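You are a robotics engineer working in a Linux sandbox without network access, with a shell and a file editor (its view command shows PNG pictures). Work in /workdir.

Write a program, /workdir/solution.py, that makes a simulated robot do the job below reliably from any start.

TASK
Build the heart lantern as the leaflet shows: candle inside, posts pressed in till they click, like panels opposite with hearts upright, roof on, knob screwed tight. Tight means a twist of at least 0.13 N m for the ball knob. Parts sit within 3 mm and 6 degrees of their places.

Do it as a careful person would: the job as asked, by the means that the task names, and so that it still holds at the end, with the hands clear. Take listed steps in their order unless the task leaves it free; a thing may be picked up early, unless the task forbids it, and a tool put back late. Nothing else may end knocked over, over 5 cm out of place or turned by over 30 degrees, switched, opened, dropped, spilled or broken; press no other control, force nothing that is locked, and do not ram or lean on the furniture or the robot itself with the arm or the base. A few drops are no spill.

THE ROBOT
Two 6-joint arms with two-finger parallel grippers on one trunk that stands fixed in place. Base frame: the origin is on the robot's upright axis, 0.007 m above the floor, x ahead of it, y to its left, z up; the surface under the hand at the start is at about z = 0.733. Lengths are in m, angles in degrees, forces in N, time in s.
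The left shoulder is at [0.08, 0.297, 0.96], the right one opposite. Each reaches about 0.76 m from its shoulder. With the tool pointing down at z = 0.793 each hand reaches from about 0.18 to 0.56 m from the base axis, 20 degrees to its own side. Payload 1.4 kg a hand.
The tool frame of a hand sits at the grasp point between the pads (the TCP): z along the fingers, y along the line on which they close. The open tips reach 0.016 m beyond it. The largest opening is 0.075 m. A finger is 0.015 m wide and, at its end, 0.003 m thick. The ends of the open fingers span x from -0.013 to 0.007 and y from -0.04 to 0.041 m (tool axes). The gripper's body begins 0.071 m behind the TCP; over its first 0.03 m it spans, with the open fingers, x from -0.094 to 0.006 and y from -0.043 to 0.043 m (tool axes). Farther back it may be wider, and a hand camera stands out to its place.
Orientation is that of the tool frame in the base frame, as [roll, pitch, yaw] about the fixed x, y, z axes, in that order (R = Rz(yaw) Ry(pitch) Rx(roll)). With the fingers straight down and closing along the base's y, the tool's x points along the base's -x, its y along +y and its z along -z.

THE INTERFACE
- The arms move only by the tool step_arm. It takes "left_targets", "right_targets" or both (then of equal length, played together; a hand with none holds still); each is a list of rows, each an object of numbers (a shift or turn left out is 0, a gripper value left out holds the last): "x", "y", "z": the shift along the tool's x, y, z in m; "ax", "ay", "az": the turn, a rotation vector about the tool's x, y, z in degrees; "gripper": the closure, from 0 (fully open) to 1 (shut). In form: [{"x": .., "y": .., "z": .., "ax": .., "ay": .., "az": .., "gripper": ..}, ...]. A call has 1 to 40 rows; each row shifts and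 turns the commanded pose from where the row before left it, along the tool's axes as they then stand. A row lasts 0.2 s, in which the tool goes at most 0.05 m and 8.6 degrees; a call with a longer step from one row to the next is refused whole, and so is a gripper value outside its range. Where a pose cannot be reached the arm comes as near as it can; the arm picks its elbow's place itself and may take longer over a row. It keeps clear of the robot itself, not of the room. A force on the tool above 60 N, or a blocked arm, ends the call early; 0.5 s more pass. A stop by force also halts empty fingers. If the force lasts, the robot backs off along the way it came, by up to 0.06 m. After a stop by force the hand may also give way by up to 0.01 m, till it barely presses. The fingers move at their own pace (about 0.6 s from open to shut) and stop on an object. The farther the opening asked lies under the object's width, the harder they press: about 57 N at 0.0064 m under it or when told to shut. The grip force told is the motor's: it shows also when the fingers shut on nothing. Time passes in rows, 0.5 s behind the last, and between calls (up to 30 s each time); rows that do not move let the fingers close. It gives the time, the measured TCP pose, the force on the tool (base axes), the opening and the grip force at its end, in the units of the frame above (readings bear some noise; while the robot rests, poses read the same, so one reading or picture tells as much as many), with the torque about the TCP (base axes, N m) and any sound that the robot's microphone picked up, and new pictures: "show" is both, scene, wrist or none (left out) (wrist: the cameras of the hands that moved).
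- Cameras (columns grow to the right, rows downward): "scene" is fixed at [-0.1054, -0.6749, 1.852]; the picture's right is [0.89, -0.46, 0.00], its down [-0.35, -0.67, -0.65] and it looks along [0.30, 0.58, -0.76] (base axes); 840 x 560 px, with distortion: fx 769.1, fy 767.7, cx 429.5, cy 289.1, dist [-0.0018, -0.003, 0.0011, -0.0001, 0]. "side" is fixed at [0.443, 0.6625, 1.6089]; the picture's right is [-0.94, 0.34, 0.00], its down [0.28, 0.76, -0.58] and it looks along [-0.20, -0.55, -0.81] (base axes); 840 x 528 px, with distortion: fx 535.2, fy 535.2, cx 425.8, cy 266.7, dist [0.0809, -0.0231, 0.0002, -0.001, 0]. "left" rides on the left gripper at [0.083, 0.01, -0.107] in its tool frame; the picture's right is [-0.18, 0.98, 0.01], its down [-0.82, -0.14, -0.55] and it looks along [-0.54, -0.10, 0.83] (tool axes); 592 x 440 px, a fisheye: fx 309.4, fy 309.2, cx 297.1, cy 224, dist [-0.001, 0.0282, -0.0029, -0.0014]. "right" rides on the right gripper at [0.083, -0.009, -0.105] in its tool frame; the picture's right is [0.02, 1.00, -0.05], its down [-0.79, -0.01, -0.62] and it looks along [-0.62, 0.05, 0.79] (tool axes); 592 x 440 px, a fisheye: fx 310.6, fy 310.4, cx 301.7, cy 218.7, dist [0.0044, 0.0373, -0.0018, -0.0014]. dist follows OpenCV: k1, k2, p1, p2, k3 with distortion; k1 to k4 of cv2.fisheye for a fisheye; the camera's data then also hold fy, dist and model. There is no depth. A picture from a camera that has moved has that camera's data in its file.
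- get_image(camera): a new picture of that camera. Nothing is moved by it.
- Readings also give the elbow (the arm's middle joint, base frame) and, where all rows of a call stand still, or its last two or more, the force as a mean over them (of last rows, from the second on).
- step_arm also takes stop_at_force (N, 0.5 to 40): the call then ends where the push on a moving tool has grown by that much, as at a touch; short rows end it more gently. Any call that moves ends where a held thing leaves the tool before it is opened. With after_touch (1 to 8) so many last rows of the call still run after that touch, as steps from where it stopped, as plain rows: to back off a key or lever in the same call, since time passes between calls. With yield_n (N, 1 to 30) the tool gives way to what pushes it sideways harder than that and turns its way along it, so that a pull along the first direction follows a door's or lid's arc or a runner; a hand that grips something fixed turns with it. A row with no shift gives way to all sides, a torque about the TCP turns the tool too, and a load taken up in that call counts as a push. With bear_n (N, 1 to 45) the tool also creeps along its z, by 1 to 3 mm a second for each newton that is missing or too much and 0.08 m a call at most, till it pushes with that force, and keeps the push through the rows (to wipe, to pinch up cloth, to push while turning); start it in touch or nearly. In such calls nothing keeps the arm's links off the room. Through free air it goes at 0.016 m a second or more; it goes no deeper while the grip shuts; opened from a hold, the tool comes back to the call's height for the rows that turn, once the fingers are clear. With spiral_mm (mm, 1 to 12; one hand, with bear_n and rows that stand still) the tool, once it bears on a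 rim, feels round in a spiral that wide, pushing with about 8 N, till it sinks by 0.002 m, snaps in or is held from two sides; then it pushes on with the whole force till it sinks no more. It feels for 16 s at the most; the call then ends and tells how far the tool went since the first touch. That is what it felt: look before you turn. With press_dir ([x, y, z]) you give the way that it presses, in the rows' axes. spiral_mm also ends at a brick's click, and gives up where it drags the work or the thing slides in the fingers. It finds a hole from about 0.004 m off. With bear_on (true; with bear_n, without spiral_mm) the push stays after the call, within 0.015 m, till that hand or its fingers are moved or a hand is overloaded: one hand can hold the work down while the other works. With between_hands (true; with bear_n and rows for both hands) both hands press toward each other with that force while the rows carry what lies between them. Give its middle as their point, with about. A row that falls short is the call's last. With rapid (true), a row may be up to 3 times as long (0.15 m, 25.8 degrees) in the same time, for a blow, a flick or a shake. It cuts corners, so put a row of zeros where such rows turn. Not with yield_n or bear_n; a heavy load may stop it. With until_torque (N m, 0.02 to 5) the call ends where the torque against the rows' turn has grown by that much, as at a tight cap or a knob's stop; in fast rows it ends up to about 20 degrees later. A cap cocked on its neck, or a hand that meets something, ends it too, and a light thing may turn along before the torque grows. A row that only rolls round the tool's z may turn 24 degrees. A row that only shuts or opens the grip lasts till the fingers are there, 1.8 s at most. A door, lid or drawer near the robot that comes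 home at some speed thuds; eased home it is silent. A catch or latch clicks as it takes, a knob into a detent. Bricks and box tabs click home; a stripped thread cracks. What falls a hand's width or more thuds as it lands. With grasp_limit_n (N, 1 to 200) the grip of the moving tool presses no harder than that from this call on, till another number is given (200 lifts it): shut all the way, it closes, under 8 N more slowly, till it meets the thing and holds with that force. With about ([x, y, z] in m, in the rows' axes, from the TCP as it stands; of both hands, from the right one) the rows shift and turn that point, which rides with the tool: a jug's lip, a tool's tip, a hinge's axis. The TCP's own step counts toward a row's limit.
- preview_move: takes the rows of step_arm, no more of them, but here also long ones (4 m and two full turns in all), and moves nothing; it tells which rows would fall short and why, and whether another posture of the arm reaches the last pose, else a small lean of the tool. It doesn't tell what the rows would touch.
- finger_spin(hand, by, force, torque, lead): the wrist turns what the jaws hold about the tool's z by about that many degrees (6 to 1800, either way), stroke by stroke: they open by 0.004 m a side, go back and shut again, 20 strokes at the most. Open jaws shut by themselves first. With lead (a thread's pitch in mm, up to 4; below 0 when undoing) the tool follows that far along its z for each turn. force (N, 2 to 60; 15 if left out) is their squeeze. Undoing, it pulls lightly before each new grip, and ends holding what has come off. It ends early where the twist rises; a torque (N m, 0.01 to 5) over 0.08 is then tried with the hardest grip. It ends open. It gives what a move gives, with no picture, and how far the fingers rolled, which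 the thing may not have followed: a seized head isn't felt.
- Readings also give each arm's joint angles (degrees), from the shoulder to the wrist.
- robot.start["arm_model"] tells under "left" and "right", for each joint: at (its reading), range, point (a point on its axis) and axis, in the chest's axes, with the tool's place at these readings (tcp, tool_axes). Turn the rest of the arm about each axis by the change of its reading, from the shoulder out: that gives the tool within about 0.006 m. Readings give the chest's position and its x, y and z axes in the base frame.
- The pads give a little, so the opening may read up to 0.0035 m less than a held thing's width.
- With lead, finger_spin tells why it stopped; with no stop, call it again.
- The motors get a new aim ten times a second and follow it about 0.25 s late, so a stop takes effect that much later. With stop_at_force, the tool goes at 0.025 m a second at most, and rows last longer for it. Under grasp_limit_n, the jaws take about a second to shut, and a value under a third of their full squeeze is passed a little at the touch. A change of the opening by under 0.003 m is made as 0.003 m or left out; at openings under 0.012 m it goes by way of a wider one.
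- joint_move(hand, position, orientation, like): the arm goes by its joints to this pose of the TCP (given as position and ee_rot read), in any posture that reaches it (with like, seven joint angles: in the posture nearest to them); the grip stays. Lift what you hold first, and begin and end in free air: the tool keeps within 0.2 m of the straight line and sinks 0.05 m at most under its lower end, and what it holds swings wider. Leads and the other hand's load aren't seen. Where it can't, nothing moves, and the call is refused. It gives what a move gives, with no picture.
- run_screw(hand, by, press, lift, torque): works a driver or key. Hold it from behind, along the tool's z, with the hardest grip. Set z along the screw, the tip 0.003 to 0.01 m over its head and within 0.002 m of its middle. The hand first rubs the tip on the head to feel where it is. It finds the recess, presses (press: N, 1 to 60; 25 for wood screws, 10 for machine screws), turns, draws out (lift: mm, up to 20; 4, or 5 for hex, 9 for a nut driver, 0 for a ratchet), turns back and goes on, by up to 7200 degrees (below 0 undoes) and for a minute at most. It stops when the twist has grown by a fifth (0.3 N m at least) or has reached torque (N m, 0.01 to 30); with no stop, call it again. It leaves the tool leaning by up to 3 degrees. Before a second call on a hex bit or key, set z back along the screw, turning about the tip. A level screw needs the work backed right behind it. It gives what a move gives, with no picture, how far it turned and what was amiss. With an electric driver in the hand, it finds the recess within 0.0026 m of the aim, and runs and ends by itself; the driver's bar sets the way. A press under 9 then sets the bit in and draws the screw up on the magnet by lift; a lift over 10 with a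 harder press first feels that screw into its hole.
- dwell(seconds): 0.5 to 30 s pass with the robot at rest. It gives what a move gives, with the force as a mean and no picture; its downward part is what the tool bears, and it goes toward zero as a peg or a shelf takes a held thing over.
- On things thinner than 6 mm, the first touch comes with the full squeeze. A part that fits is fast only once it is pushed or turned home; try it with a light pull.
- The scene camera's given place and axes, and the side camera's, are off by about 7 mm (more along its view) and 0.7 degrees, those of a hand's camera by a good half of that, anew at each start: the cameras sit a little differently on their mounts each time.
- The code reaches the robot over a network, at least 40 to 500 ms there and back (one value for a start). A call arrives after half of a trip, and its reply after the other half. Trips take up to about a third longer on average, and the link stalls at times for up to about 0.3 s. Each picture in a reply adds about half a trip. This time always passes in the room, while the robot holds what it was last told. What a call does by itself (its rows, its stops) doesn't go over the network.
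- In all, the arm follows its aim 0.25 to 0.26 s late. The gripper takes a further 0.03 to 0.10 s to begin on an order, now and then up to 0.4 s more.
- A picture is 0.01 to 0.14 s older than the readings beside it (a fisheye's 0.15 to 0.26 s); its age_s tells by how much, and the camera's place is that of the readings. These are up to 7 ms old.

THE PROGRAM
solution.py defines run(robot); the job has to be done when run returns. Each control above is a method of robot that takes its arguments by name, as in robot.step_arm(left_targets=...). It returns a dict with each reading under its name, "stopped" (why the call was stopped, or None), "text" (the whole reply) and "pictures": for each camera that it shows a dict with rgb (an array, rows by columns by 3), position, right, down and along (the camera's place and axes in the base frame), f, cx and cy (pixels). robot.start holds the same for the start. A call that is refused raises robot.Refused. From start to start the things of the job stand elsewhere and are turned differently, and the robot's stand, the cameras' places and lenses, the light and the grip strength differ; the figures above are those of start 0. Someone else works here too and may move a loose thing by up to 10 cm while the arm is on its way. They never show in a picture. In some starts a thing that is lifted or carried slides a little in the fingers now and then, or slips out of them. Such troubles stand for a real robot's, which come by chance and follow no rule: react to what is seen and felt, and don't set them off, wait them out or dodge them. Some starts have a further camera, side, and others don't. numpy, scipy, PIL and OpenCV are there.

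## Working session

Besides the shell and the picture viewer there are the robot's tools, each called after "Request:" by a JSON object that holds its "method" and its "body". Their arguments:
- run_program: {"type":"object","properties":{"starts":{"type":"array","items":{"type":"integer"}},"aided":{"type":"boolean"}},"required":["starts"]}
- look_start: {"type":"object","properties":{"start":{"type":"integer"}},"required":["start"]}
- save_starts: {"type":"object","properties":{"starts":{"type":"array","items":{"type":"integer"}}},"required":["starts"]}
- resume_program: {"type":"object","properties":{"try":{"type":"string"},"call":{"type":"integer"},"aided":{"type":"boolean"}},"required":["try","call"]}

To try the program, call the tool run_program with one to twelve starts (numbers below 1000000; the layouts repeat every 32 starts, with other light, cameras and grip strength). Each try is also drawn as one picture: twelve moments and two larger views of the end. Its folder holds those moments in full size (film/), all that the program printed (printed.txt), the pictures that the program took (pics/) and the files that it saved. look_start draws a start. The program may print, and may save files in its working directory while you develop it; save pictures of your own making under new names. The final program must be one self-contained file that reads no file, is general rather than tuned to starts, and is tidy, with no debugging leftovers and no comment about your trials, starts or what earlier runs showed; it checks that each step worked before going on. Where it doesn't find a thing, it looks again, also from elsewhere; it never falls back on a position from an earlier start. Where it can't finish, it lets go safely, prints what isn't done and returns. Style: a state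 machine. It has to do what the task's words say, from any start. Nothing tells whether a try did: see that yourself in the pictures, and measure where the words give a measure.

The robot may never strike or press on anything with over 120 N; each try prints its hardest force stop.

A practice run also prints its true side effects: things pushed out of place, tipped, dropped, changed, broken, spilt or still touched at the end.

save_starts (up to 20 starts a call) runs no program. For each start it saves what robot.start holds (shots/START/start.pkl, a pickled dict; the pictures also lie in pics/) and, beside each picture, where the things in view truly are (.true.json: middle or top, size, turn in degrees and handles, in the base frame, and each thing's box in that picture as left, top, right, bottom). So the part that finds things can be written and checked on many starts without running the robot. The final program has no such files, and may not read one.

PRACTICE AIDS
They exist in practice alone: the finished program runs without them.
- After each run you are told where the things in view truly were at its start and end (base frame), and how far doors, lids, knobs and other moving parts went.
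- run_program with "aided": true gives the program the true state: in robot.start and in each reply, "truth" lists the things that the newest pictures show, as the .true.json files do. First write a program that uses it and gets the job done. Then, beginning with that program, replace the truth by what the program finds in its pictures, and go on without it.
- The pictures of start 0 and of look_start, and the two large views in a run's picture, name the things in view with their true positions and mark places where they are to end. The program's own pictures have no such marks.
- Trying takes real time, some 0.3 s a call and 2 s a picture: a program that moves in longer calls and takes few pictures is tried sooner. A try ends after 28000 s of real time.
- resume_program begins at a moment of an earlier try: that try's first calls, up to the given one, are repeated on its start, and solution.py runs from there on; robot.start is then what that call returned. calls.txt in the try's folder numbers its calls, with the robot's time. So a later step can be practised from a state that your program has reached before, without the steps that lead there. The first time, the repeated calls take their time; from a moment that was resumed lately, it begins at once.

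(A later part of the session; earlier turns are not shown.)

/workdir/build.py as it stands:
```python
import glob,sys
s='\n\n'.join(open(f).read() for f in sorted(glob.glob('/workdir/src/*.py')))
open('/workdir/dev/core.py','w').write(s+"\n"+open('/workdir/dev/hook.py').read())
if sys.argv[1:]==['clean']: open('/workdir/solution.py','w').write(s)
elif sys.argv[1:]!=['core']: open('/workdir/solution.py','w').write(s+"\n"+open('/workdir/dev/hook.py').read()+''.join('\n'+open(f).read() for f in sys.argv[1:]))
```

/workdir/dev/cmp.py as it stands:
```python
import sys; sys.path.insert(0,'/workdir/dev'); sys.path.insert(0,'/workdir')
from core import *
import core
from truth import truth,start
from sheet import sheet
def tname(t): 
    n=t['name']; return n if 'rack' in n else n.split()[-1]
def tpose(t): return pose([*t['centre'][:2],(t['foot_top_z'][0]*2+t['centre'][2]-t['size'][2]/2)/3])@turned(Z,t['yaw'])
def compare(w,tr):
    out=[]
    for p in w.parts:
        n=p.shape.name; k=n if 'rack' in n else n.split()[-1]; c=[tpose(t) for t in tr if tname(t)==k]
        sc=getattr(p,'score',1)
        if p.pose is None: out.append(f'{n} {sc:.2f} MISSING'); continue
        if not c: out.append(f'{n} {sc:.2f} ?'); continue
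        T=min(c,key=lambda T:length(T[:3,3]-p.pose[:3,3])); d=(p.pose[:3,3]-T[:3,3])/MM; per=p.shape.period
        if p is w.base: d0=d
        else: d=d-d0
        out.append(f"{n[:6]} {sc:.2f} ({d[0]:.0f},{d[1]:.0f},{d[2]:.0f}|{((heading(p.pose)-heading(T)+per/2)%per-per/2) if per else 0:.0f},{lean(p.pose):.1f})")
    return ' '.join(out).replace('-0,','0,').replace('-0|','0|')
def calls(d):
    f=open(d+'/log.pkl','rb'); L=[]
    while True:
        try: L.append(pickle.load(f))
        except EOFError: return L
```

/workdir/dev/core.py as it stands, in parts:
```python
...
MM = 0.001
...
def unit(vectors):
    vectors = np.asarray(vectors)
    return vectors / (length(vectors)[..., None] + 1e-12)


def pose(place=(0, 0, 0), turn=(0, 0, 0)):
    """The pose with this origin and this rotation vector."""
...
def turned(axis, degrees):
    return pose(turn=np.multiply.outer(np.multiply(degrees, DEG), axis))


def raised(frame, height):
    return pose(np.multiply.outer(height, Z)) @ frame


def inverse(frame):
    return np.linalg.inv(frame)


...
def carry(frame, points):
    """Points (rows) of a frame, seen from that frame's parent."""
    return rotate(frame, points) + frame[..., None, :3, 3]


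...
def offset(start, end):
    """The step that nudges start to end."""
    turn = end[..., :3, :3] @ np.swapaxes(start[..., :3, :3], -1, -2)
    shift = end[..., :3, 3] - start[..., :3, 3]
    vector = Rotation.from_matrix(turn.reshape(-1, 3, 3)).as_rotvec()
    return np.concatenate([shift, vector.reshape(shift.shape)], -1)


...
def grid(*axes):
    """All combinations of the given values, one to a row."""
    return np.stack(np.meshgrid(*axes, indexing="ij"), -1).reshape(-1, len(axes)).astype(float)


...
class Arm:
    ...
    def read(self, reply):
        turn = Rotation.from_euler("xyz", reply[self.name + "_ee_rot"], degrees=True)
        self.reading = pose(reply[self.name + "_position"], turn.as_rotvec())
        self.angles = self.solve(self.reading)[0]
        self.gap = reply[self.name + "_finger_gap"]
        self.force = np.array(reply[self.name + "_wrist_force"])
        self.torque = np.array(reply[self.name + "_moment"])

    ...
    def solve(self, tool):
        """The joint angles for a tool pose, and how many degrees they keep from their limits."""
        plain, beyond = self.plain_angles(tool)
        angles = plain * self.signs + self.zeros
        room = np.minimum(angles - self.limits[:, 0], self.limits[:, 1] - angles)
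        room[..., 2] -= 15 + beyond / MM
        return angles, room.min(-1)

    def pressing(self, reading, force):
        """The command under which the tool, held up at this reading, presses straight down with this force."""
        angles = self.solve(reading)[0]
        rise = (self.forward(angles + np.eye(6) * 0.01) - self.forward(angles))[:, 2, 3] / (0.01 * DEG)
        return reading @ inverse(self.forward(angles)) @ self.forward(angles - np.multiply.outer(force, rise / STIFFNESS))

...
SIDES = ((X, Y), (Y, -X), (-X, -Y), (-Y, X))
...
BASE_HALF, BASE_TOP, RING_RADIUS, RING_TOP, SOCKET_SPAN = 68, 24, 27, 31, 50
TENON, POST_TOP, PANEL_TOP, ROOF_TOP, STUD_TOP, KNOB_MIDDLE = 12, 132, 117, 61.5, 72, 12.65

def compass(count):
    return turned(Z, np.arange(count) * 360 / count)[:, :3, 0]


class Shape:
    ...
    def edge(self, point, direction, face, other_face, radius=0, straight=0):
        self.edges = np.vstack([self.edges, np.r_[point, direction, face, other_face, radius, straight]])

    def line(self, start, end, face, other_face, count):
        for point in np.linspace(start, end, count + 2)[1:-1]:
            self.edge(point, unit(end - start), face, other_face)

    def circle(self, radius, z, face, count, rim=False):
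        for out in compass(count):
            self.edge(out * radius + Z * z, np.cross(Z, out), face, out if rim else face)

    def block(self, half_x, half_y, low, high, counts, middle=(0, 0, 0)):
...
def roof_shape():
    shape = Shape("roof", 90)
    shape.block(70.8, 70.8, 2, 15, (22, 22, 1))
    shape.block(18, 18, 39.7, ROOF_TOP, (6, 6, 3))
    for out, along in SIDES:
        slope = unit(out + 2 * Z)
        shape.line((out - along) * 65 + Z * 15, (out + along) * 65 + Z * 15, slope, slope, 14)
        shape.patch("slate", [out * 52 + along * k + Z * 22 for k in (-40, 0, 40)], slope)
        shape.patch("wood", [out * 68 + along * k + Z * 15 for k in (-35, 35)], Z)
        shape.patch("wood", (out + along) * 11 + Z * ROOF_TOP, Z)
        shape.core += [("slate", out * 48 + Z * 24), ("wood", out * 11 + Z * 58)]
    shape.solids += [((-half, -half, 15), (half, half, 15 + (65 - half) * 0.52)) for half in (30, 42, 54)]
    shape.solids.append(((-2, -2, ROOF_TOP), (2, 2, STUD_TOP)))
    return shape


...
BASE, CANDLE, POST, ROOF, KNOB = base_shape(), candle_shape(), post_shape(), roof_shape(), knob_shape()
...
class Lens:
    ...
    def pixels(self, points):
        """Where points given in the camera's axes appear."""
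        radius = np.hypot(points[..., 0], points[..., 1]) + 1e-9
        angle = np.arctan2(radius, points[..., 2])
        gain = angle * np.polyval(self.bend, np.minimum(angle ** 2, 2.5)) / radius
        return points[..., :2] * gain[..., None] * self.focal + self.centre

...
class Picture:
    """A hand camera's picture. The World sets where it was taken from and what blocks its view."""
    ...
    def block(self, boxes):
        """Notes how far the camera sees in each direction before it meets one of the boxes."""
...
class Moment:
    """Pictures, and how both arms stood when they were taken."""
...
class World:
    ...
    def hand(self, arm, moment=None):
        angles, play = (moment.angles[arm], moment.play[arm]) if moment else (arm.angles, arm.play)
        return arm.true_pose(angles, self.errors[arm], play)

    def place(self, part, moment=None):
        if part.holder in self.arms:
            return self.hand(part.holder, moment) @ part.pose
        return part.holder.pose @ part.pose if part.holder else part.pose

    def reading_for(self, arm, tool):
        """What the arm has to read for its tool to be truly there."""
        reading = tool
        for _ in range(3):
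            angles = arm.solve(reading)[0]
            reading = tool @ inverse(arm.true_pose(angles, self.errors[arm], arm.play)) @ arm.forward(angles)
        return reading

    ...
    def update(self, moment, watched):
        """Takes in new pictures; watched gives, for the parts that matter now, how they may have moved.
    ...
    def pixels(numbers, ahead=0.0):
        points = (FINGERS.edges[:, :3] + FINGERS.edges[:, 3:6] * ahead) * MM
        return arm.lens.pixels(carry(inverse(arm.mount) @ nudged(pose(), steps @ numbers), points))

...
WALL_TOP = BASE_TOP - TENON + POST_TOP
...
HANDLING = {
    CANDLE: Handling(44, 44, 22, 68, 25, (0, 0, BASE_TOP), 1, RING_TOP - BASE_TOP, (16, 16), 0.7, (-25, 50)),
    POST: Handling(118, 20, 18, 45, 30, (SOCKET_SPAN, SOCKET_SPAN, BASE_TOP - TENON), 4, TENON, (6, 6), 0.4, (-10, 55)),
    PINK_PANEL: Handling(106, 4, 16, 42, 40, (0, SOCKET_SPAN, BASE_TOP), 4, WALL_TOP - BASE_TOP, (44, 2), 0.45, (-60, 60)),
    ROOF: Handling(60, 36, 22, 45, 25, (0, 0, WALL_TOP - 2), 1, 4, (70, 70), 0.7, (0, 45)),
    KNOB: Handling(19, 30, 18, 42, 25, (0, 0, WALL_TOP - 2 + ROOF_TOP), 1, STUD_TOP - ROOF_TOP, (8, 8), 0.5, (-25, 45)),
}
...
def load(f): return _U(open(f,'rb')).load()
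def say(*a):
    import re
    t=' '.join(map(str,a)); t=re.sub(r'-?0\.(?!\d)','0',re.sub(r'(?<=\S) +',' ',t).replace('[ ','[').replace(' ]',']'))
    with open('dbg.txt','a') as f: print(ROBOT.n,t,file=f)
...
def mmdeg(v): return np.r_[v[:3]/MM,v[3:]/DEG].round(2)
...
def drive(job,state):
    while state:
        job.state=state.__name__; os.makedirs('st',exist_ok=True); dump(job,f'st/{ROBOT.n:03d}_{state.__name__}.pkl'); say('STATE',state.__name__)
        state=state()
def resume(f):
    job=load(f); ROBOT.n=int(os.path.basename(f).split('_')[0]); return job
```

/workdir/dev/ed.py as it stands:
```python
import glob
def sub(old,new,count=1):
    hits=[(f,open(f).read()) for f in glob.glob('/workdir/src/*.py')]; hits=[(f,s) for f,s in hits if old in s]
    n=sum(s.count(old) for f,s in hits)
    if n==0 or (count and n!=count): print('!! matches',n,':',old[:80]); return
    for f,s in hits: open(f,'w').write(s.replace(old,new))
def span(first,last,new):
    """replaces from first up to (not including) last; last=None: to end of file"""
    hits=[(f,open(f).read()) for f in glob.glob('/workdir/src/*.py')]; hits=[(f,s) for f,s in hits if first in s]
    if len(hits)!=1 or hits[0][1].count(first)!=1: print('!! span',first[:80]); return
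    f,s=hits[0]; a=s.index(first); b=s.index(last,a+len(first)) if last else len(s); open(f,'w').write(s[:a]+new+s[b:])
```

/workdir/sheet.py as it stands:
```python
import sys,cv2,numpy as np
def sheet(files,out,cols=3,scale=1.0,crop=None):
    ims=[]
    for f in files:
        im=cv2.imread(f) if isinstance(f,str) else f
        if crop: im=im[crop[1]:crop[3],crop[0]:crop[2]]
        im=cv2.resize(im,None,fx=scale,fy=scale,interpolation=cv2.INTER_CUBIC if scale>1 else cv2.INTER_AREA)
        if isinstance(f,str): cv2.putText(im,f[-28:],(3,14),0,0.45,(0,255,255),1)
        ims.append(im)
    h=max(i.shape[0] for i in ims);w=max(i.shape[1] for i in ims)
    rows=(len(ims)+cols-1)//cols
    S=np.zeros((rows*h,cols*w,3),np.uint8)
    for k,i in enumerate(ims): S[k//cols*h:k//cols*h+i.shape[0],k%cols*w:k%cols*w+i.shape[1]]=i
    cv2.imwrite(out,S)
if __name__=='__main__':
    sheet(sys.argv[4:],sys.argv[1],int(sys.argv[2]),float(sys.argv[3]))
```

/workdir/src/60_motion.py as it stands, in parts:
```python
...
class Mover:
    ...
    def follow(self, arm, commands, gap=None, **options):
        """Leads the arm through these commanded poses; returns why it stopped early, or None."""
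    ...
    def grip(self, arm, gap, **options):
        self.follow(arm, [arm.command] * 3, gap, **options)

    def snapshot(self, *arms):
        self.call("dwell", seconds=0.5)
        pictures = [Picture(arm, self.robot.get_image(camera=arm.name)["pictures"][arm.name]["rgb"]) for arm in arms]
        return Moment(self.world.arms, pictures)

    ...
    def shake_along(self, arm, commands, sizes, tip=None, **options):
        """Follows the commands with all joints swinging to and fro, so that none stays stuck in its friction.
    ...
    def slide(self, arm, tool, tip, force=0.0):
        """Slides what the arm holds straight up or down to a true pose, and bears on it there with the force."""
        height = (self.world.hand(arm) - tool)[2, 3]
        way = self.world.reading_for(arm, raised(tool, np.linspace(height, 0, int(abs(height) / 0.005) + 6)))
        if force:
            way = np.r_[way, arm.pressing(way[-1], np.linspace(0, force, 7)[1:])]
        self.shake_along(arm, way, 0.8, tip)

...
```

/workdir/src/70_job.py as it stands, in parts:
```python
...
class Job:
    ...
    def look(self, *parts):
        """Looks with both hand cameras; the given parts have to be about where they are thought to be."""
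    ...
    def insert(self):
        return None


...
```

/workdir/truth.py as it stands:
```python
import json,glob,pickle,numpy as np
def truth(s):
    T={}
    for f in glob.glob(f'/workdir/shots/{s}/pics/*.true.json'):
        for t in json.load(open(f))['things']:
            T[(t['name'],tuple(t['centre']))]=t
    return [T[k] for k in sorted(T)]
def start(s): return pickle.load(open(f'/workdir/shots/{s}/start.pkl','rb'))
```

Request:
{"method": "resume_program", "body": {"try": "017_start26", "call": 389}}

```text
start 26: the program ran to its end; ended at 810 s after 40 calls; force stops 0; side effects: lantern roof is still touched; picture: runs/018_start26/film.png
truly, at the start (base frame, m): lantern base middle [0.405, 0.092, 0.755], turned 102.0 degrees; flameless candle middle [0.345, 0.518, 0.779], turned 23.0 degrees; lantern panel middle [0.387, 0.451, 0.803], turned 15.0 degrees; lantern panel middle [0.395, 0.399, 0.803], turned -165.0 degrees; lantern panel middle [0.421, 0.299, 0.803], turned -165.0 degrees; lantern panel middle [0.398, 0.371, 0.803], turned -171.0 degrees; lantern roof middle [0.384, -0.123, 0.775], turned 100.0 degrees; lantern post middle [0.6, 0.031, 0.811], turned 89.0 degrees; lantern post middle [0.599, -0.025, 0.811], turned 89.0 degrees; lantern post middle [0.598, -0.081, 0.811], turned 95.0 degrees; lantern post middle [0.596, -0.138, 0.811], turned 175.0 degrees; ball knob middle [0.257, 0.246, 0.754], turned 53.0 degrees; lantern project board middle [0.43, 0.144, 0.736], turned -76.0 degrees; panel rack middle [0.402, 0.374, 0.754], turned -75.0 degrees; post rack middle [0.598, -0.053, 0.751], turned -91.0 degrees; lantern leaflet middle [0.757, 0.205, 0.861], turned -78.0 degrees
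truly, at the end (base frame, m): lantern base middle [0.404, 0.091, 0.755], turned 102.0 degrees; flameless candle middle [0.403, 0.091, 0.802], turned 29.0 degrees; lantern panel middle [0.449, 0.102, 0.818], turned -78.0 degrees; lantern panel middle [0.395, 0.137, 0.818], turned -168.0 degrees; lantern panel middle [0.412, 0.046, 0.818], turned -168.0 degrees; lantern panel middle [0.357, 0.082, 0.818], turned 102.0 degrees; lantern roof middle [0.42, -0.013, 1.048], turned 30.0 degrees; lantern post middle [0.44, 0.147, 0.814], turned 102.0 degrees; lantern post middle [0.348, 0.127, 0.814], turned -168.0 degrees; lantern post middle [0.459, 0.055, 0.814], turned 101.0 degrees; lantern post middle [0.368, 0.036, 0.814], turned -168.0 degrees; ball knob middle [0.257, 0.246, 0.754], turned 53.0 degrees; post rack middle [0.593, -0.056, 0.751], turned -91.0 degrees; lantern project board middle [0.43, 0.144, 0.736], turned -76.0 degrees
```

```bash
cd /workdir && d=$(ls -dt runs/* | head -1); echo $d; grep -v STATE $d/dbg.txt | cut -c1-150; ls $d/dbg
```

```text
runs/018_start26
390 PLAN roof left seat 0 tilt 25 -0.06
395   look roof [0.95 0] [0.5 -0.3 -0.2 0 0 -0.1] 
396    approach 0 [1. 0.6 -1. 0.2 -0.3 -0.1]
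397    approach 0 [0 2.2 -3.7 0.5 0 0]
398    approach 1 [-0.6 -1.6 0.9 -0.2 -0.1 0.1]
399    approach 2 [-1.3 -1.7 1.9 -0.1 0 -0.2]
400    approach 3 [-0.5 0.1 0.3 -0.2 0 0]
403   look roof [0.88 0] [-0.2 0 0.1 0 0.1 0] 
404    gap 0.0331 0.03373463857460014 slip [-0.3 0.57 -0.42 0.18 0.05 -0.25] 54.0
408   look roof [0.82 0.85 0.78] [1.2 -0.2 1.2 0.2 0.3 0] 
413   look roof [0.84 0.86 0.72] [0 0 0.1 0 -0.1 0] base [0.86 0] [-0.1 0.4 -0.1 0 0 -0.2] 
414    approach 0 [2.5 -2.3 4. -0.6 -0.5 0]
415    approach 1 [2.8 -1.1 3.6 -0.3 -0.7 0.1]
416    approach 2 [3. -1. 3.9 -0.3 -0.8 -0.1]
417    approach 3 [3.7 -1.6 3.2 -0.5 -0.8 0]
418    approach 4 [2.8 -1.8 4.5 -0.3 -0.8 -0.1]
419    approach 5 [2. -1.7 3.8 -0.3 -0.7 0.1]
422   look roof [0.83 0.83 0.74] [0.1 0 -0.1 0 0.1 0] base [0.91 0] [0.1 0.1 0 0 0 0.1] 
429   look 
395.jpg
403.jpg
408.jpg
413.jpg
422.jpg
429.jpg
```

View /workdir/runs/018_start26/dbg/429.jpg

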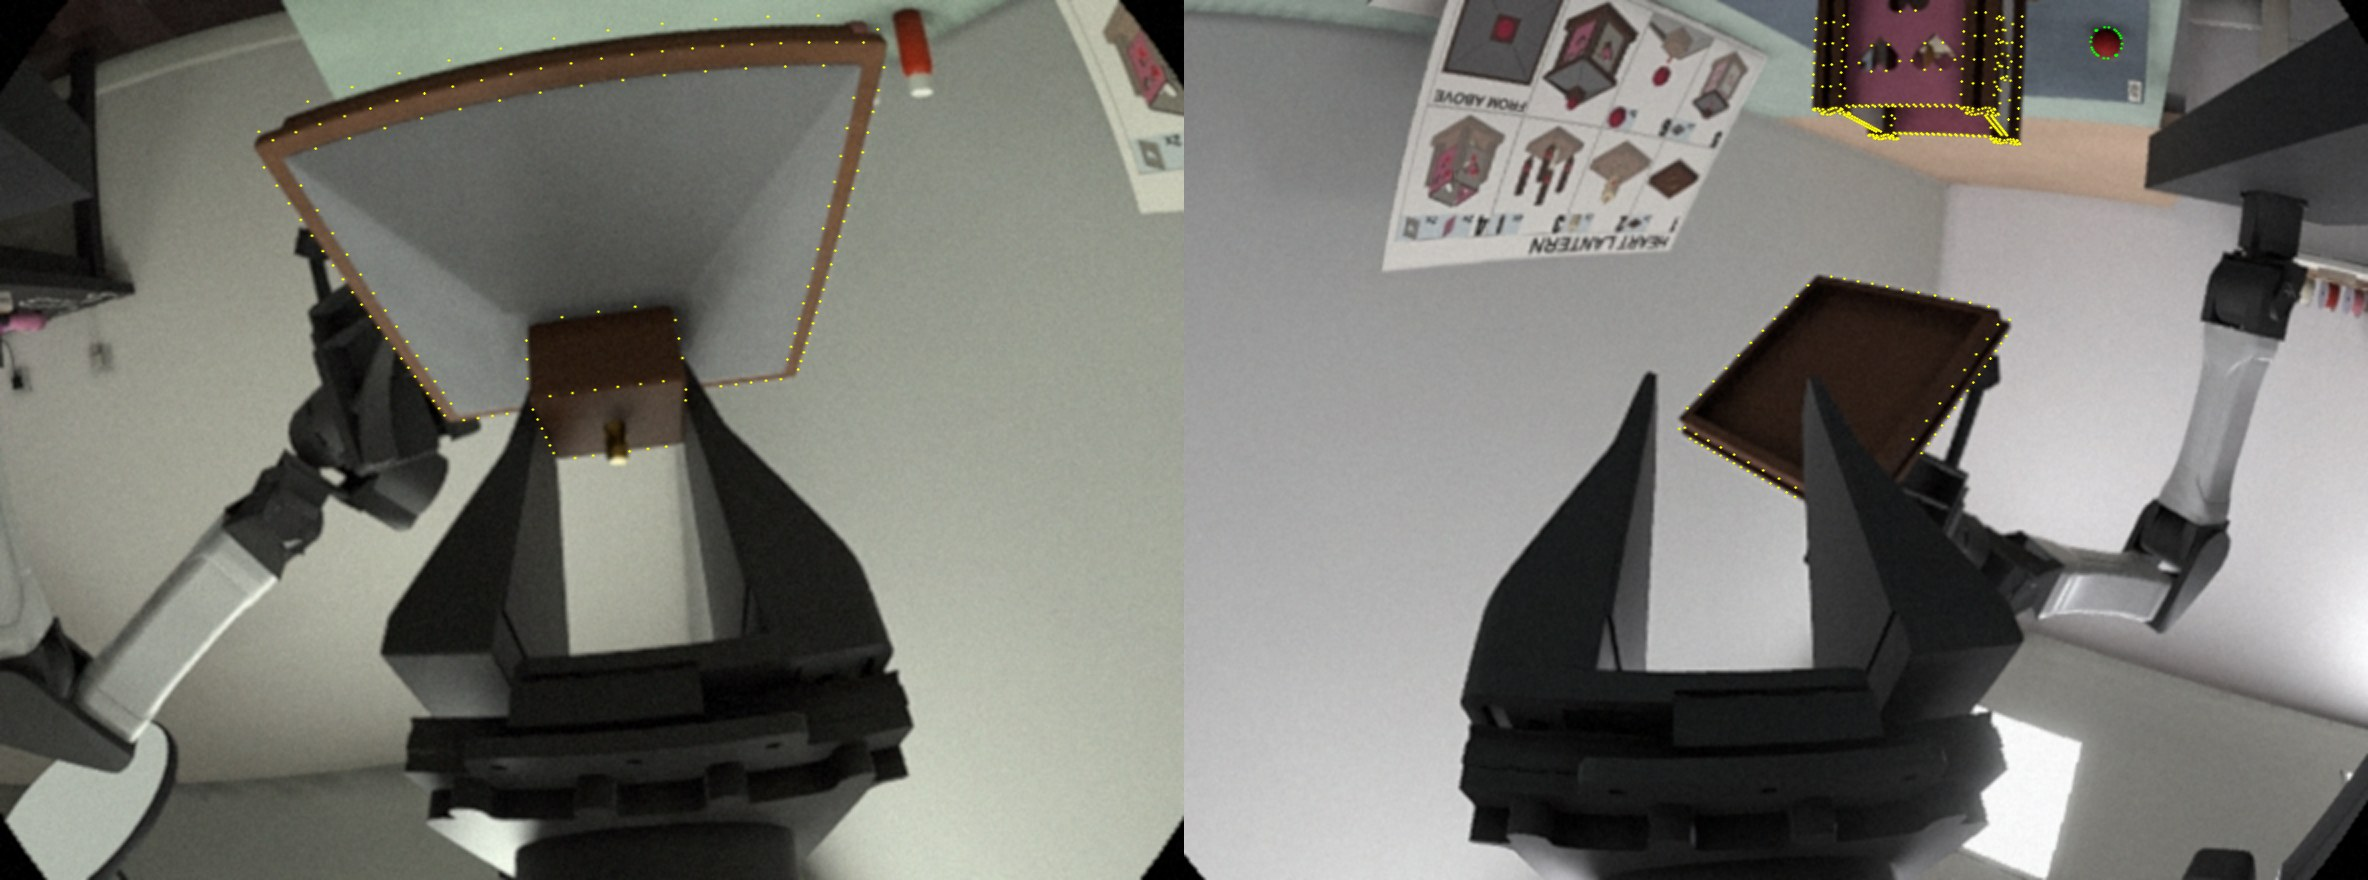

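```bash
cd /workdir && ls runs/018_start26/pics | tail -4 && export OMP_NUM_THREADS=1 OPENBLAS_NUM_THREADS=1 && cat > t23.py <<'E'
import sys,re,glob; sys.path.insert(0,'/workdir/dev')
from cmp import *
j=load(sorted(glob.glob('runs/018_start26/st/*insert.pkl'))[-1]); w=j.world; L=calls('runs/018_start26')
for a in j.arms: a.read(L[-3][2])
fs=[sorted(glob.glob(f'runs/018_start26/pics/*{a.name}.png'))[-1] for a in j.arms]
m=Moment(j.arms,[Picture(a,cv2.imread(f)[:,:,::-1].copy()) for a,f in zip(j.arms,fs)]); w.update(m,{})
roof=j.step.part; out=[]
for p,(x0,y0,x1,y1,z) in zip([m.pictures[0]]*2+m.pictures[1:],((360,0,460,100,6),(270,170,345,245,8),(235,120,425,270,4))):
    cam=w.hand(p.arm,m)@p.arm.mount; im=cv2.resize((255*(p.rgb[y0:y1,x0:x1,::-1]/255)**.5).astype(np.uint8),None,fx=z,fy=z,interpolation=cv2.INTER_CUBIC)
    for half,h,col in ((70.8,15,(0,255,0)),(70.8,10,(0,255,255)),(67.5,0,(255,0,0)),(61.5,0,(0,0,255)),(61.5,10,(255,255,255)),(2.5,72,(0,0,255)),(2.5,61.5,(0,255,0))):
        P=np.array([(o+a*t)*half+Z*h for o,a in SIDES for t in np.linspace(-1,1,13)]) if half>5 else compass(12)*half+Z*h
        for u in p.lens.pixels(carry(inverse(cam)@w.place(roof,m),P*w.scale*MM)): cv2.circle(im,tuple((((u-(x0,y0)+.5)*z-.5)*16).astype(int)),20,col,-1,cv2.LINE_AA,4)
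    out.append(im)
cv2.imwrite('v/roof.png',np.hstack(out))
E
python3 t23.py
```

```text
481_left.json
481_left.png
482_right.json
482_right.png
```

View /workdir/v/roof.png

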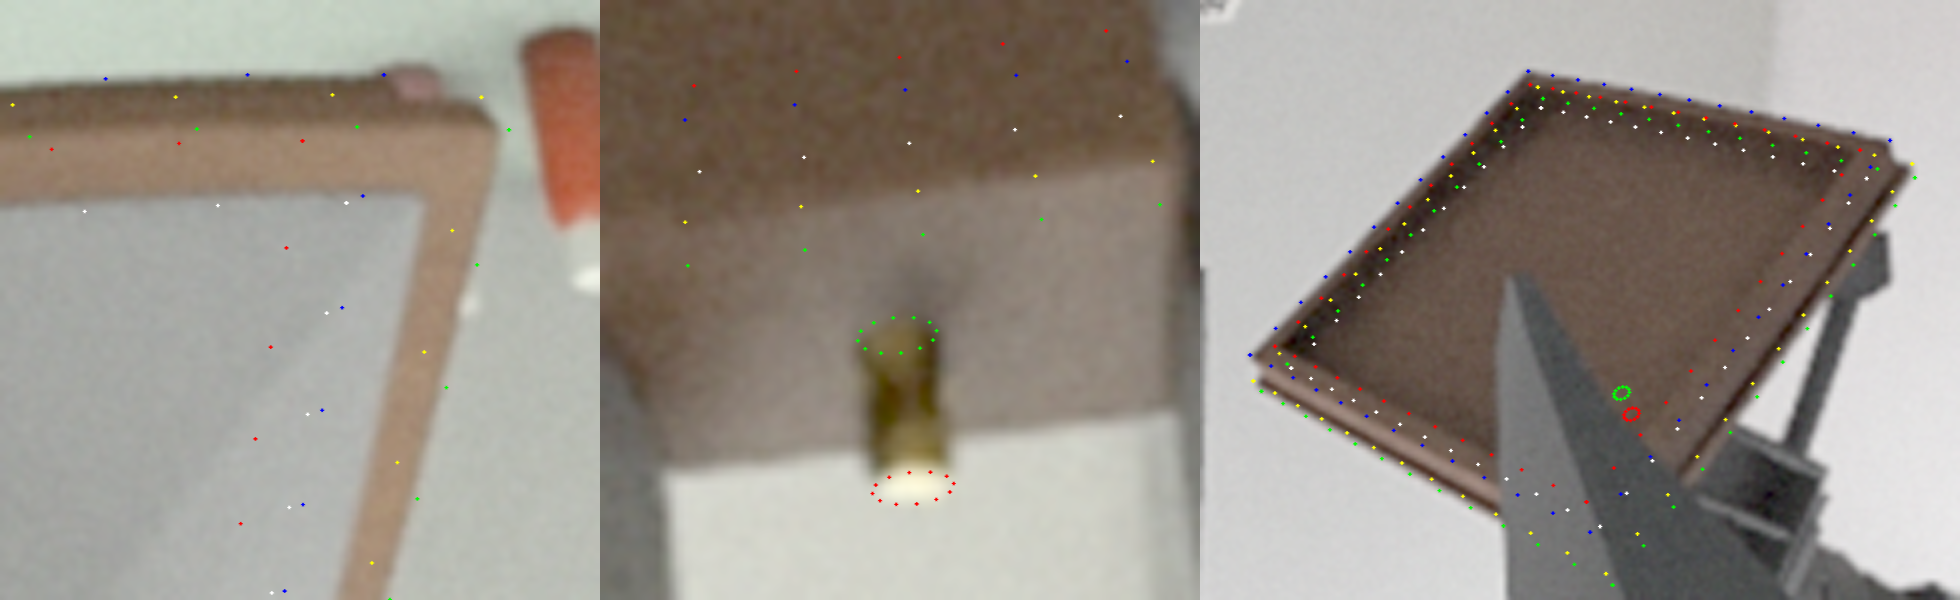

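```bash
cd /workdir
cat > /tmp/e.py <<'E'
from ed import *
sub("    shape.block(70.8, 70.8, 2, 15, (22, 22, 1))\n","    shape.block(70.8, 70.8, SKIRT, 15, (22, 22, 0))\n")
sub('''        slope = unit(out + 2 * Z)
''','''        slope = unit(out + 2 * Z)
        shape.line((out - along) * 66, (out + along) * 66, -Z, out, 10)
''')
sub("    shape.solids.append(((-2, -2, ROOF_TOP), (2, 2, STUD_TOP)))\n","""    shape.solids += [((-66, -66, 0), (66, 66, SKIRT)), ((-1.7, -1.7, ROOF_TOP), (1.7, 1.7, STUD_TOP))]
    for z, way in grid((64, 67, 70), (1, -1)):
        shape.edge(Z * z, Z * way, Z, Z, 2.5, 1)
""")
sub("TENON, POST_TOP, PANEL_TOP, ROOF_TOP, STUD_TOP, KNOB_MIDDLE = 12, 132, 117, 61.5, 72, 12.65","TENON, POST_TOP, PANEL_TOP, SKIRT, ROOF_TOP, STUD_TOP, KNOB_MIDDLE = 12, 132, 117, 10, 61.5, 72, 12.65")
sub("(0, 0, WALL_TOP - 2), 1, 4, (70, 70)","(0, 0, WALL_TOP - SKIRT), 1, SKIRT, (66, 66)")
sub("WALL_TOP - 2 + ROOF_TOP","WALL_TOP - SKIRT + ROOF_TOP")
E
PYTHONPATH=dev python3 /tmp/e.py
cat dev/x1.py > dev/x3.py; cat >> dev/x3.py <<'E'
STOPAT=KNOB
HANDLING[KNOB].tilts=np.array([0.,5,10])
def _run(robot):
    job=resume('/workdir/runs/018_start26/st/422_insert.pkl'); job.step.seat[2,3]-=8*MM*job.world.scale; job.step.depth=10*MM*job.world.scale
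    job.look(job.step.part,job.world.base); drive(job,job.insert)
E
python3 build.py dev/x3.py
```

```text
(no output)
```

Request:
{"method": "resume_program", "body": {"try": "018_start26", "call": 422}}

```text
start 26: the program ran to its end; ended at 863 s after 39 calls; force stops 0; side effects: lantern knob is still touched; picture: runs/019_start26/film.png
truly, at the start (base frame, m): lantern base middle [0.405, 0.092, 0.755], turned 102.0 degrees; flameless candle middle [0.345, 0.518, 0.779], turned 23.0 degrees; lantern panel middle [0.387, 0.451, 0.803], turned 15.0 degrees; lantern panel middle [0.395, 0.399, 0.803], turned -165.0 degrees; lantern panel middle [0.421, 0.299, 0.803], turned -165.0 degrees; lantern panel middle [0.398, 0.371, 0.803], turned -171.0 degrees; lantern roof middle [0.384, -0.123, 0.775], turned 100.0 degrees; lantern post middle [0.6, 0.031, 0.811], turned 89.0 degrees; lantern post middle [0.599, -0.025, 0.811], turned 89.0 degrees; lantern post middle [0.598, -0.081, 0.811], turned 95.0 degrees; lantern post middle [0.596, -0.138, 0.811], turned 175.0 degrees; ball knob middle [0.257, 0.246, 0.754], turned 53.0 degrees; lantern project board middle [0.43, 0.144, 0.736], turned -76.0 degrees; panel rack middle [0.402, 0.374, 0.754], turned -75.0 degrees; post rack middle [0.598, -0.053, 0.751], turned -91.0 degrees; lantern leaflet middle [0.757, 0.205, 0.861], turned -78.0 degrees
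truly, at the end (base frame, m): lantern base middle [0.404, 0.091, 0.755], turned 102.0 degrees; flameless candle middle [0.403, 0.091, 0.802], turned 29.0 degrees; lantern panel middle [0.449, 0.102, 0.818], turned -78.0 degrees; lantern panel middle [0.395, 0.137, 0.818], turned -168.0 degrees; lantern panel middle [0.412, 0.046, 0.818], turned -168.0 degrees; lantern panel middle [0.357, 0.082, 0.818], turned 102.0 degrees; lantern roof middle [0.404, 0.092, 0.9], turned 102.0 degrees; lantern post middle [0.44, 0.147, 0.814], turned 102.0 degrees; lantern post middle [0.348, 0.127, 0.814], turned -168.0 degrees; lantern post middle [0.459, 0.055, 0.814], turned 101.0 degrees; lantern post middle [0.368, 0.036, 0.814], turned -168.0 degrees; ball knob middle [0.403, 0.09, 0.955], turned 52.0 degrees; lantern project board middle [0.43, 0.144, 0.736], turned -76.0 degrees; post rack middle [0.593, -0.056, 0.751], turned -91.0 degrees; panel rack middle [0.402, 0.374, 0.754], turned -75.0 degrees; lantern leaflet middle [0.757, 0.205, 0.861], turned -78.0 degrees
```

```bash
cd /workdir && d=$(ls -dt runs/* | head -1); echo $d; grep -v STATE $d/dbg.txt | cut -c1-150; ls $d/dbg
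```

```text
runs/019_start26
425   look roof [0.81 0.85 0.75] [0 0 0 0 0 0] base [0.93 0] [0 0.1 0 0 0 0] 
426 PECK [-2.1 -0.2 -8.7 0 0.7 0.2]
427     down [-0.4 0.5 0.1 0 0.2 0] lag [4.1 -1.4 7.2 -0.6 -1.2 0] [-4.6 2. 2.9] [-0.07 0.08 -0.04] 0.0331
428     back [-0.7 0 0.4 0.1 0.2 -0.2] lag [0.6 -0.8 1.7 -0.1 -0.3 -0.2] [-2. 0.4 -0.4] [-0.03 -0.11 -0.05] 0.0331
433   look roof [0.9 0] [0.4 0.4 -0.2 -0.1 0 -0.1] base [0.92 0] [0.2 0.2 0 0 0 0] 
433    sits [-0.22 0.57 0.21 -0.02 0.17 -0.32]
435 PLAN knob left seat 0 tilt 10 -3.95
440   look knob [0.82 0.93 0.64] [0 0.1 -1. 0.9 2.5 -20.5] 
441    approach 0 [0.3 -2.4 0.7 -0.5 0.1 -0.4]
442    approach 1 [0.7 -1.4 -0.3 0 -0.1 0]
443    approach 0 [-0.6 -0.4 -0.8 0.1 0.2 0.2]
446   look knob [0.89 0] [-0.1 -0.3 -0.2 0 0 0] 
447    gap 0.0265 0.028127446318848927 slip [-0.12 -0.46 1.2 0.07 0.07 -0.29] 53.8
451   look knob [0.86 0] [-0.4 0 0 0 0 0] 
456   look knob [0.91 0] [0.8 0 -1. 0 0.1 0] base [0.86 0] [0.6 0.3 0.1 0 0 0.1] 
457    approach 0 [-1.6 -2.4 -0.5 -0.2 0.4 0.2]
458    approach 1 [1.1 0 -0.1 -0.1 -0.2 0]
461   look knob [0.91 0] [-0.1 0 -0.1 0 0 0] base [0.87 0] [-0.2 0.1 0 0 0 0] 
425.jpg
433.jpg
440.jpg
446.jpg
451.jpg
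456.jpg
461.jpg
```

```bash
cd /workdir && cat dev/x1.py > dev/x3.py; cat >> dev/x3.py <<'E'
def extra(): return [l for l in ROBOT.last['text'].split('\n') if not l.startswith(('left_','right_','chest','time'))]
def tr():
    r=ROBOT.get_image(camera='right'); say('TRUE',[{k:v for k,v in t.items() if k not in('name','box','size')} for t in r['truth'] if 'knob' in t['name'] or 'roof' in t['name']])
def _run(robot):
    job=resume('/workdir/runs/019_start26/st/461_insert.pkl')
    step,mover,world=job.step,job.mover,job.world; arm,part=step.arm,step.part
    roof=world.parts[-4]; seat=world.place(roof)@pose(Z*ROOF_TOP*MM*world.scale)
    def rep(t): say('   ',t,mmdeg(offset(seat,world.place(part))).round(1)[:3],'lag',(arm.angles-arm.solve(arm.command)[0]).round(1),arm.force,arm.torque,arm.gap,extra())
    tip=part.pose[:3,3]; H=world.hand(arm); final=pose(seat[:3,3]-world.place(part)[:3,3])@H
    tr()
    mover.slide(arm,raised(final,7*MM),tip,2.5); rep('in'); tr()
    world.update(mover.snapshot(*job.arms),{})
    say(arm.angles)
    c=pose(seat[:3,3]); a=np.arange(-180,181,20); say(np.c_[a,arm.solve(world.reading_for(arm,c@turned(Z,a)@inverse(c)@final))[1]].round().T)
E
python3 build.py dev/x3.py
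```

```text
(no output)
```

Request:
{"method": "resume_program", "body": {"try": "019_start26", "call": 461, "aided": true}}

```text
start 26: the program ran to its end; ended at 869 s after 6 calls; force stops 0; side effects: lantern knob is still touched; picture: runs/020_start26/film.png
truly, at the start (base frame, m): lantern base middle [0.405, 0.092, 0.755], turned 102.0 degrees; flameless candle middle [0.345, 0.518, 0.779], turned 23.0 degrees; lantern panel middle [0.387, 0.451, 0.803], turned 15.0 degrees; lantern panel middle [0.395, 0.399, 0.803], turned -165.0 degrees; lantern panel middle [0.421, 0.299, 0.803], turned -165.0 degrees; lantern panel middle [0.398, 0.371, 0.803], turned -171.0 degrees; lantern roof middle [0.384, -0.123, 0.775], turned 100.0 degrees; lantern post middle [0.6, 0.031, 0.811], turned 89.0 degrees; lantern post middle [0.599, -0.025, 0.811], turned 89.0 degrees; lantern post middle [0.598, -0.081, 0.811], turned 95.0 degrees; lantern post middle [0.596, -0.138, 0.811], turned 175.0 degrees; ball knob middle [0.257, 0.246, 0.754], turned 53.0 degrees; lantern project board middle [0.43, 0.144, 0.736], turned -76.0 degrees; panel rack middle [0.402, 0.374, 0.754], turned -75.0 degrees; post rack middle [0.598, -0.053, 0.751], turned -91.0 degrees; lantern leaflet middle [0.757, 0.205, 0.861], turned -78.0 degrees
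truly, at the end (base frame, m): lantern base middle [0.404, 0.091, 0.755], turned 102.0 degrees; flameless candle middle [0.403, 0.091, 0.802], turned 29.0 degrees; lantern panel middle [0.449, 0.102, 0.818], turned -78.0 degrees; lantern panel middle [0.395, 0.137, 0.818], turned -168.0 degrees; lantern panel middle [0.357, 0.082, 0.818], turned 102.0 degrees; lantern roof middle [0.404, 0.092, 0.901], turned 102.0 degrees; lantern post middle [0.44, 0.147, 0.814], turned 102.0 degrees; lantern post middle [0.348, 0.127, 0.814], turned -168.0 degrees; lantern post middle [0.459, 0.055, 0.814], turned 101.0 degrees; lantern post middle [0.368, 0.036, 0.814], turned -168.0 degrees; ball knob middle [0.403, 0.092, 0.943], turned 52.0 degrees; lantern project board middle [0.43, 0.144, 0.736], turned -76.0 degrees; post rack middle [0.593, -0.056, 0.751], turned -91.0 degrees; panel rack middle [0.402, 0.374, 0.754], turned -75.0 degrees; lantern leaflet middle [0.757, 0.205, 0.861], turned -78.0 degrees
```

```bash
cd /workdir && d=$(ls -dt runs/* | head -1); echo $d; grep -v STATE $d/dbg.txt | cut -c1-750; ls $d/dbg
```

```text
runs/020_start26
462 TRUE [{'centre': [0.404, 0.092, 0.9], 'yaw': 102.0, 'tilt': 0, 'foot_top_z': [0.867, 0.934]}, {'centre': [0.403, 0.09, 0.955], 'yaw': 52.0, 'tilt': 2, 'foot_top_z': [0.941, 0.968]}]
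463     in [-0.8 -0.3 6.2] lag [0 -0.4 -0.8 0.7 0 0] [1.6 -0.8 3.9] [-0.06 0.17 -0.06] 0.0265 ["left joints allow a turn about the tool's z of: [70.0, -170.0]"]
464 TRUE [{'centre': [0.404, 0.092, 0.901], 'yaw': 102.0, 'tilt': 1, 'foot_top_z': [0.866, 0.935]}, {'centre': [0.403, 0.092, 0.943], 'yaw': 52.0, 'tilt': 1, 'foot_top_z': [0.93, 0.956]}]
467   look 
467 [30.98 34.51 66.31 77.3 80.96 -47.11]
467 [[-180 -160 -140 -120 -100 -80 -60 -40 -20 0 20 40 60 80 100 120 140 160 180]
 [-12. -32. -53. -51. -30 -10 4. 7. 10 13. 15. 16. 16. 15. 13. 10 7. 4. -12.]]
467.jpg
```

```bash
cd /workdir && python3 - <<'E'
s=open('dev/x3.py').read()
s=s[:s.index("    world.update(mover.snapshot(*job.arms),{})\n    say(arm.angles)")]
s=s.replace("say('TRUE',[{k:v for k,v in t.items() if k not in('name','box','size')} for t in r['truth'] if 'knob' in t['name'] or 'roof' in t['name']])","say('TRUE',[(t['centre'],t['yaw'],t['tilt']) for t in r['truth'] if 'knob' in t['name'] or 'roof' in t['name']])")
s=s.replace("startswith(('left_','right_'","startswith(('left','right'")
s+='''    c=pose(seat[:3,3]); h=6*MM
    def at(a,h): return world.reading_for(arm,raised(c@turned(Z,a)@inverse(c)@final,h))
    def turn(a,b,h,f): mover.follow(arm,[arm.pressing(at(x,h),f) for x in np.linspace(a,b,int(abs(a-b)/6)+2)[1:]])
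    turn(0,-40,h,1.5); rep('t'); tr()
    for k in range(7):
        h=(world.place(part)-seat)[2,3]
        mover.follow(arm,[at(-40,h)]); mover.grip(arm,.045); turn(-40,140,h,0); mover.shake_along(arm,np.array([at(140,h)]*10),np.linspace(1.4,.3,10)); rep('open')
        mover.grip(arm,0,grasp_limit_n=20); rep('shut')
        for a in (140,80,20):
            turn(a,a-60,h,1.5); rep(a); h=(world.place(part)-seat)[2,3]
            if abs(arm.torque[2])>.25: break
        tr()
        if abs(arm.torque[2])>.25: break
    world.update(mover.snapshot(*job.arms),{})
'''
open('dev/x3.py','w').write(s)
E
python3 build.py dev/x3.py
```

```text
(no output)
```

Request:
{"method": "resume_program", "body": {"try": "019_start26", "call": 461, "aided": true}}

```text
start 26: the program ran to its end; ended at 1046 s after 71 calls; force stops 0; side effects: lantern knob is still touched; picture: runs/021_start26/film.png
truly, at the start (base frame, m): lantern base middle [0.405, 0.092, 0.755], turned 102.0 degrees; flameless candle middle [0.345, 0.518, 0.779], turned 23.0 degrees; lantern panel middle [0.387, 0.451, 0.803], turned 15.0 degrees; lantern panel middle [0.395, 0.399, 0.803], turned -165.0 degrees; lantern panel middle [0.421, 0.299, 0.803], turned -165.0 degrees; lantern panel middle [0.398, 0.371, 0.803], turned -171.0 degrees; lantern roof middle [0.384, -0.123, 0.775], turned 100.0 degrees; lantern post middle [0.6, 0.031, 0.811], turned 89.0 degrees; lantern post middle [0.599, -0.025, 0.811], turned 89.0 degrees; lantern post middle [0.598, -0.081, 0.811], turned 95.0 degrees; lantern post middle [0.596, -0.138, 0.811], turned 175.0 degrees; ball knob middle [0.257, 0.246, 0.754], turned 53.0 degrees; lantern project board middle [0.43, 0.144, 0.736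], turned -76.0 degrees; panel rack middle [0.402, 0.374, 0.754], turned -75.0 degrees; post rack middle [0.598, -0.053, 0.751], turned -91.0 degrees; lantern leaflet middle [0.757, 0.205, 0.861], turned -78.0 degrees
truly, at the end (base frame, m): lantern base middle [0.404, 0.092, 0.755], turned 102.0 degrees; flameless candle middle [0.403, 0.092, 0.802], turned 29.0 degrees; lantern panel middle [0.449, 0.102, 0.818], turned -78.0 degrees; lantern panel middle [0.358, 0.083, 0.818], turned 102.0 degrees; lantern roof middle [0.405, 0.093, 0.9], turned 102.0 degrees; lantern post middle [0.44, 0.147, 0.814], turned 102.0 degrees; lantern post middle [0.348, 0.128, 0.814], turned -168.0 degrees; lantern post middle [0.459, 0.056, 0.814], turned 101.0 degrees; lantern post middle [0.368, 0.037, 0.814], turned -168.0 degrees; ball knob middle [0.405, 0.093, 0.939], turned -161.0 degrees; lantern project board middle [0.43, 0.144, 0.736], turned -76.0 degrees; post rack middle [0.593, -0.056, 0.751], turned -91.0 degrees; panel rack middle [0.402, 0.374, 0.754], turned -75.0 degrees; lantern leaflet middle [0.757, 0.205, 0.861], turned -78.0 degrees
```

```bash
cd /workdir && d=$(ls -dt runs/* | head -1); echo $d; grep -v STATE $d/dbg.txt | cut -c1-250; ls $d/dbg
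```

```text
runs/021_start26
462 TRUE [([0.404, 0.092, 0.9], 102.0, 0), ([0.403, 0.09, 0.955], 52.0, 2)]
463     in [-0.7 0.8 6.4] lag [-0.1 -0.7 -0.2 0.3 0 0] [5.5 -3.3 4.2] [-0.09 0.23 -0.06] 0.0265 []
464 TRUE [([0.404, 0.092, 0.901], 102.0, 1), ([0.403, 0.092, 0.943], 52.0, 1)]
465     t [-0.3 1. 6.3] lag [-0.2 -0.6 -0.1 0.1 -0.1 0.3] [-5.5 2.1 -1.5] [0.08 0.12 0.04] 0.0265 []
466 TRUE [([0.403, 0.092, 0.901], 102.0, 1), ([0.402, 0.093, 0.944], 13.0, 1)]
470     open [-0.8 0.2 5.5] lag [0 -0.1 0.3 0 0 0.3] [-2. 0.7 -1.5] [-0.05 0.01 0.02] 0.0445 []
471     shut [-0.6 -0.3 5.8] lag [0 0 0.2 -0.1 -0.1 0] [-6.3 3.8 0.9] [0.02 0 -0.02] 0.027 []
472     140 [-1.2 -0.5 5.8] lag [0.1 -0.4 -0.2 0.4 0 0.8] [-1.7 0.1 0.1] [0.01 0 0.06] 0.027 []
473     80 [-0.3 -0.7 5.7] lag [0 -0.4 -0.2 0.1 -0.2 0.6] [3.9 -2.5 4.6] [0.1 -0.02 0.1] 0.027 []
474     20 [0.7 -1.1 5.3] lag [0 -0.4 -0.2 -0.3 -0.2 0.4] [2.8 -0.5 3.9] [0.08 0.09 0.03] 0.027 []
475 TRUE [([0.404, 0.092, 0.9], 102.0, 0), ([0.404, 0.092, 0.942], -166.0, 0)]
479     open [-0.5 0 6.] lag [0 -0.2 0.2 0 0 0.1] [-3.9 1.3 -1.5] [0.03 -0.03 -0.02] 0.045 []
480     shut [-0.4 -1.2 5.4] lag [0.1 -0.1 0.1 -0.1 -0.1 0] [-4.3 3.4 -0.5] [0.01 -0.02 0.01] 0.027 []
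481     140 [-0.9 -0.7 5.3] lag [0 -0.5 -0.1 0.2 -0.3 0.5] [-2.3 1.6 -0.5] [0.03 -0.01 0.1] 0.027 []
482     80 [0 -0.3 5.2] lag [-0.1 -0.5 -0.1 0 -0.3 0.4] [-1.8 -0.2 1.5] [0.01 -0.11 0.07] 0.027 []
483     20 [0.5 -1.1 4.6] lag [0 -0.2 -0.5 0 -0.1 0.5] [-5.2 2.4 0.4] [0.04 -0.08 0.08] 0.027 []
484 TRUE [([0.404, 0.093, 0.9], 102.0, 0), ([0.404, 0.093, 0.942], 15.0, 0)]
488     open [0.2 0.3 3.7] lag [0 0 0.2 -0.2 0 0.1] [-3.8 1.8 -1.9] [-0.01 -0.08 0] 0.045 []
489     shut [0.1 -0.7 4.9] lag [0.1 0 -0.1 0 0.1 0.1] [-1.7 1.4 0.4] [-0.02 0.03 -0.02] 0.027 []
490     140 [-0.1 -0.7 4.2] lag [0 -0.4 -0.2 0.1 -0.2 0.3] [-6.2 3.6 0.6] [-0.04 -0.08 -0.01] 0.027 []
491     80 [0.2 -0.5 4.3] lag [-0.1 -0.4 -0.3 0.1 -0.2 0.6] [-1.1 0.5 1.4] [-0.07 -0.09 0.04] 0.027 []
492     20 [0.8 0.3 3.9] lag [-0.2 -0.5 -0.1 -0.2 -0.1 0.7] [-4.7 1.4 0.1] [0.04 0.02 0.09] 0.027 []
493 TRUE [([0.404, 0.093, 0.9], 102.0, 0), ([0.404, 0.093, 0.941], -164.0, 0)]
497     open [-0.4 0 3.5] lag [0 0 0.1 0 -0.1 0.2] [-1.4 -0.5 0.2] [-0.01 0.01 -0.02] 0.045 []
498     shut [1.3 0.2 4.8] lag [-0.1 0.1 -0.4 0.2 0 0] [3.3 -1.1 1.2] [0.02 0.02 0.06] 0.027 []
499     140 [0 0.4 4.7] lag [-0.1 -0.9 0.3 -0.2 -0.1 0.5] [2.5 -0.9 2.2] [0.03 0.06 0.06] 0.027 []
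500     80 [-0.2 0.1 4.] lag [0 -0.3 -0.2 0.1 0.2 0.8] [-2.1 1.3 0.1] [-0.02 0 0.03] 0.027 []
501     20 [1.3 0 3.9] lag [-0.1 -0.2 -0.5 0 0 0.5] [6. -4.6 4.5] [0.05 0.02 0.03] 0.027 []
502 TRUE [([0.404, 0.093, 0.9], 101.0, 0), ([0.404, 0.093, 0.941], 17.0, 0)]
506     open [0.4 0.5 3.2] lag [-0.1 0.1 0 0 0 0.1] [-0.9 0.7 -1.] [0.01 -0.04 0.02] 0.045 []
507     shut [1.3 1.5 3.6] lag [-0.3 0.1 -0.1 -0.1 0 -0.1] [-0.9 -0.1 0.3] [0.03 0.03 -0.04] 0.027 []
508     140 [0.5 0.1 3.6] lag [-0.1 -0.4 -0.3 0.1 -0.1 0.5] [3.6 -2.8 2.4] [0.06 -0.01 0.08] 0.027 []
509     80 [0 -1.2 3.] lag [-0.1 -0.5 0 -0.2 -0.4 0.5] [-4.5 2.8 -0.3] [0 -0.09 0.03] 0.027 []
510     20 [0.3 -1. 3.] lag [0 -0.3 -0.5 0.1 -0.1 0.3] [2. -0.1 2.3] [-0.01 -0.02 0] 0.027 []
511 TRUE [([0.404, 0.093, 0.9], 102.0, 0), ([0.404, 0.093, 0.94], -163.0, 0)]
515     open [0 0.8 1.4] lag [-0.1 0 0.4 -0.4 0.1 0] [-0.3 0.6 -0.9] [-0.04 -0.01 0.02] 0.045 []
516     shut [0.3 -0.5 2.6] lag [0 0 0.2 -0.3 0 0] [-0.7 0 0.4] [0.02 0.04 -0.02] 0.027 []
517     140 [0.8 1.1 2.6] lag [-0.3 -0.4 -0.2 0.2 -0.3 0.6] [3.9 -2.3 3.4] [0.1 -0.02 0.08] 0.027 []
518     80 [0.1 -0.4 2.4] lag [0 -0.4 -0.1 0 0 0.4] [5. -2.1 1.8] [-0.04 0.07 0.01] 0.027 []
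519     20 [1.6 0.6 1.8] lag [-0.2 -0.3 -0.3 -0.1 0 0.2] [3. -3.5 2.8] [-0.01 0.04 0.07] 0.027 []
520 TRUE [([0.405, 0.093, 0.9], 102.0, 0), ([0.405, 0.093, 0.94], 18.0, 0)]
524     open [0 0.9 1.8] lag [-0.1 -0.3 0.5 -0.3 0 0.2] [4.7 -2.1 1.3] [0.01 0.02 0.04] 0.045 []
525     shut [0.2 -1.2 3.1] lag [0.1 -0.2 0.1 -0.2 0 0] [6.3 -2.9 1.9] [-0.03 0.03 -0.03] 0.027 []
526     140 [0.5 1.3 2.5] lag [-0.4 -0.3 -0.6 0.6 -0.5 0.2] [-6.2 2.3 0.8] [0.02 -0.09 -0.02] 0.027 []
527     80 [-0.4 0.3 2.3] lag [0 -0.5 -0.1 0 0.2 0.7] [-2.4 0.9 0] [-0.05 0.05 0.05] 0.027 []
528     20 [1.2 0.3 1.9] lag [-0.1 0.1 -0.9 0.5 0.1 0.3] [1.8 -1. 2.4] [-0.06 -0.11 0.03] 0.027 []
529 TRUE [([0.405, 0.093, 0.9], 102.0, 0), ([0.405, 0.093, 0.939], -161.0, 0)]
532   look 
532.jpg
```

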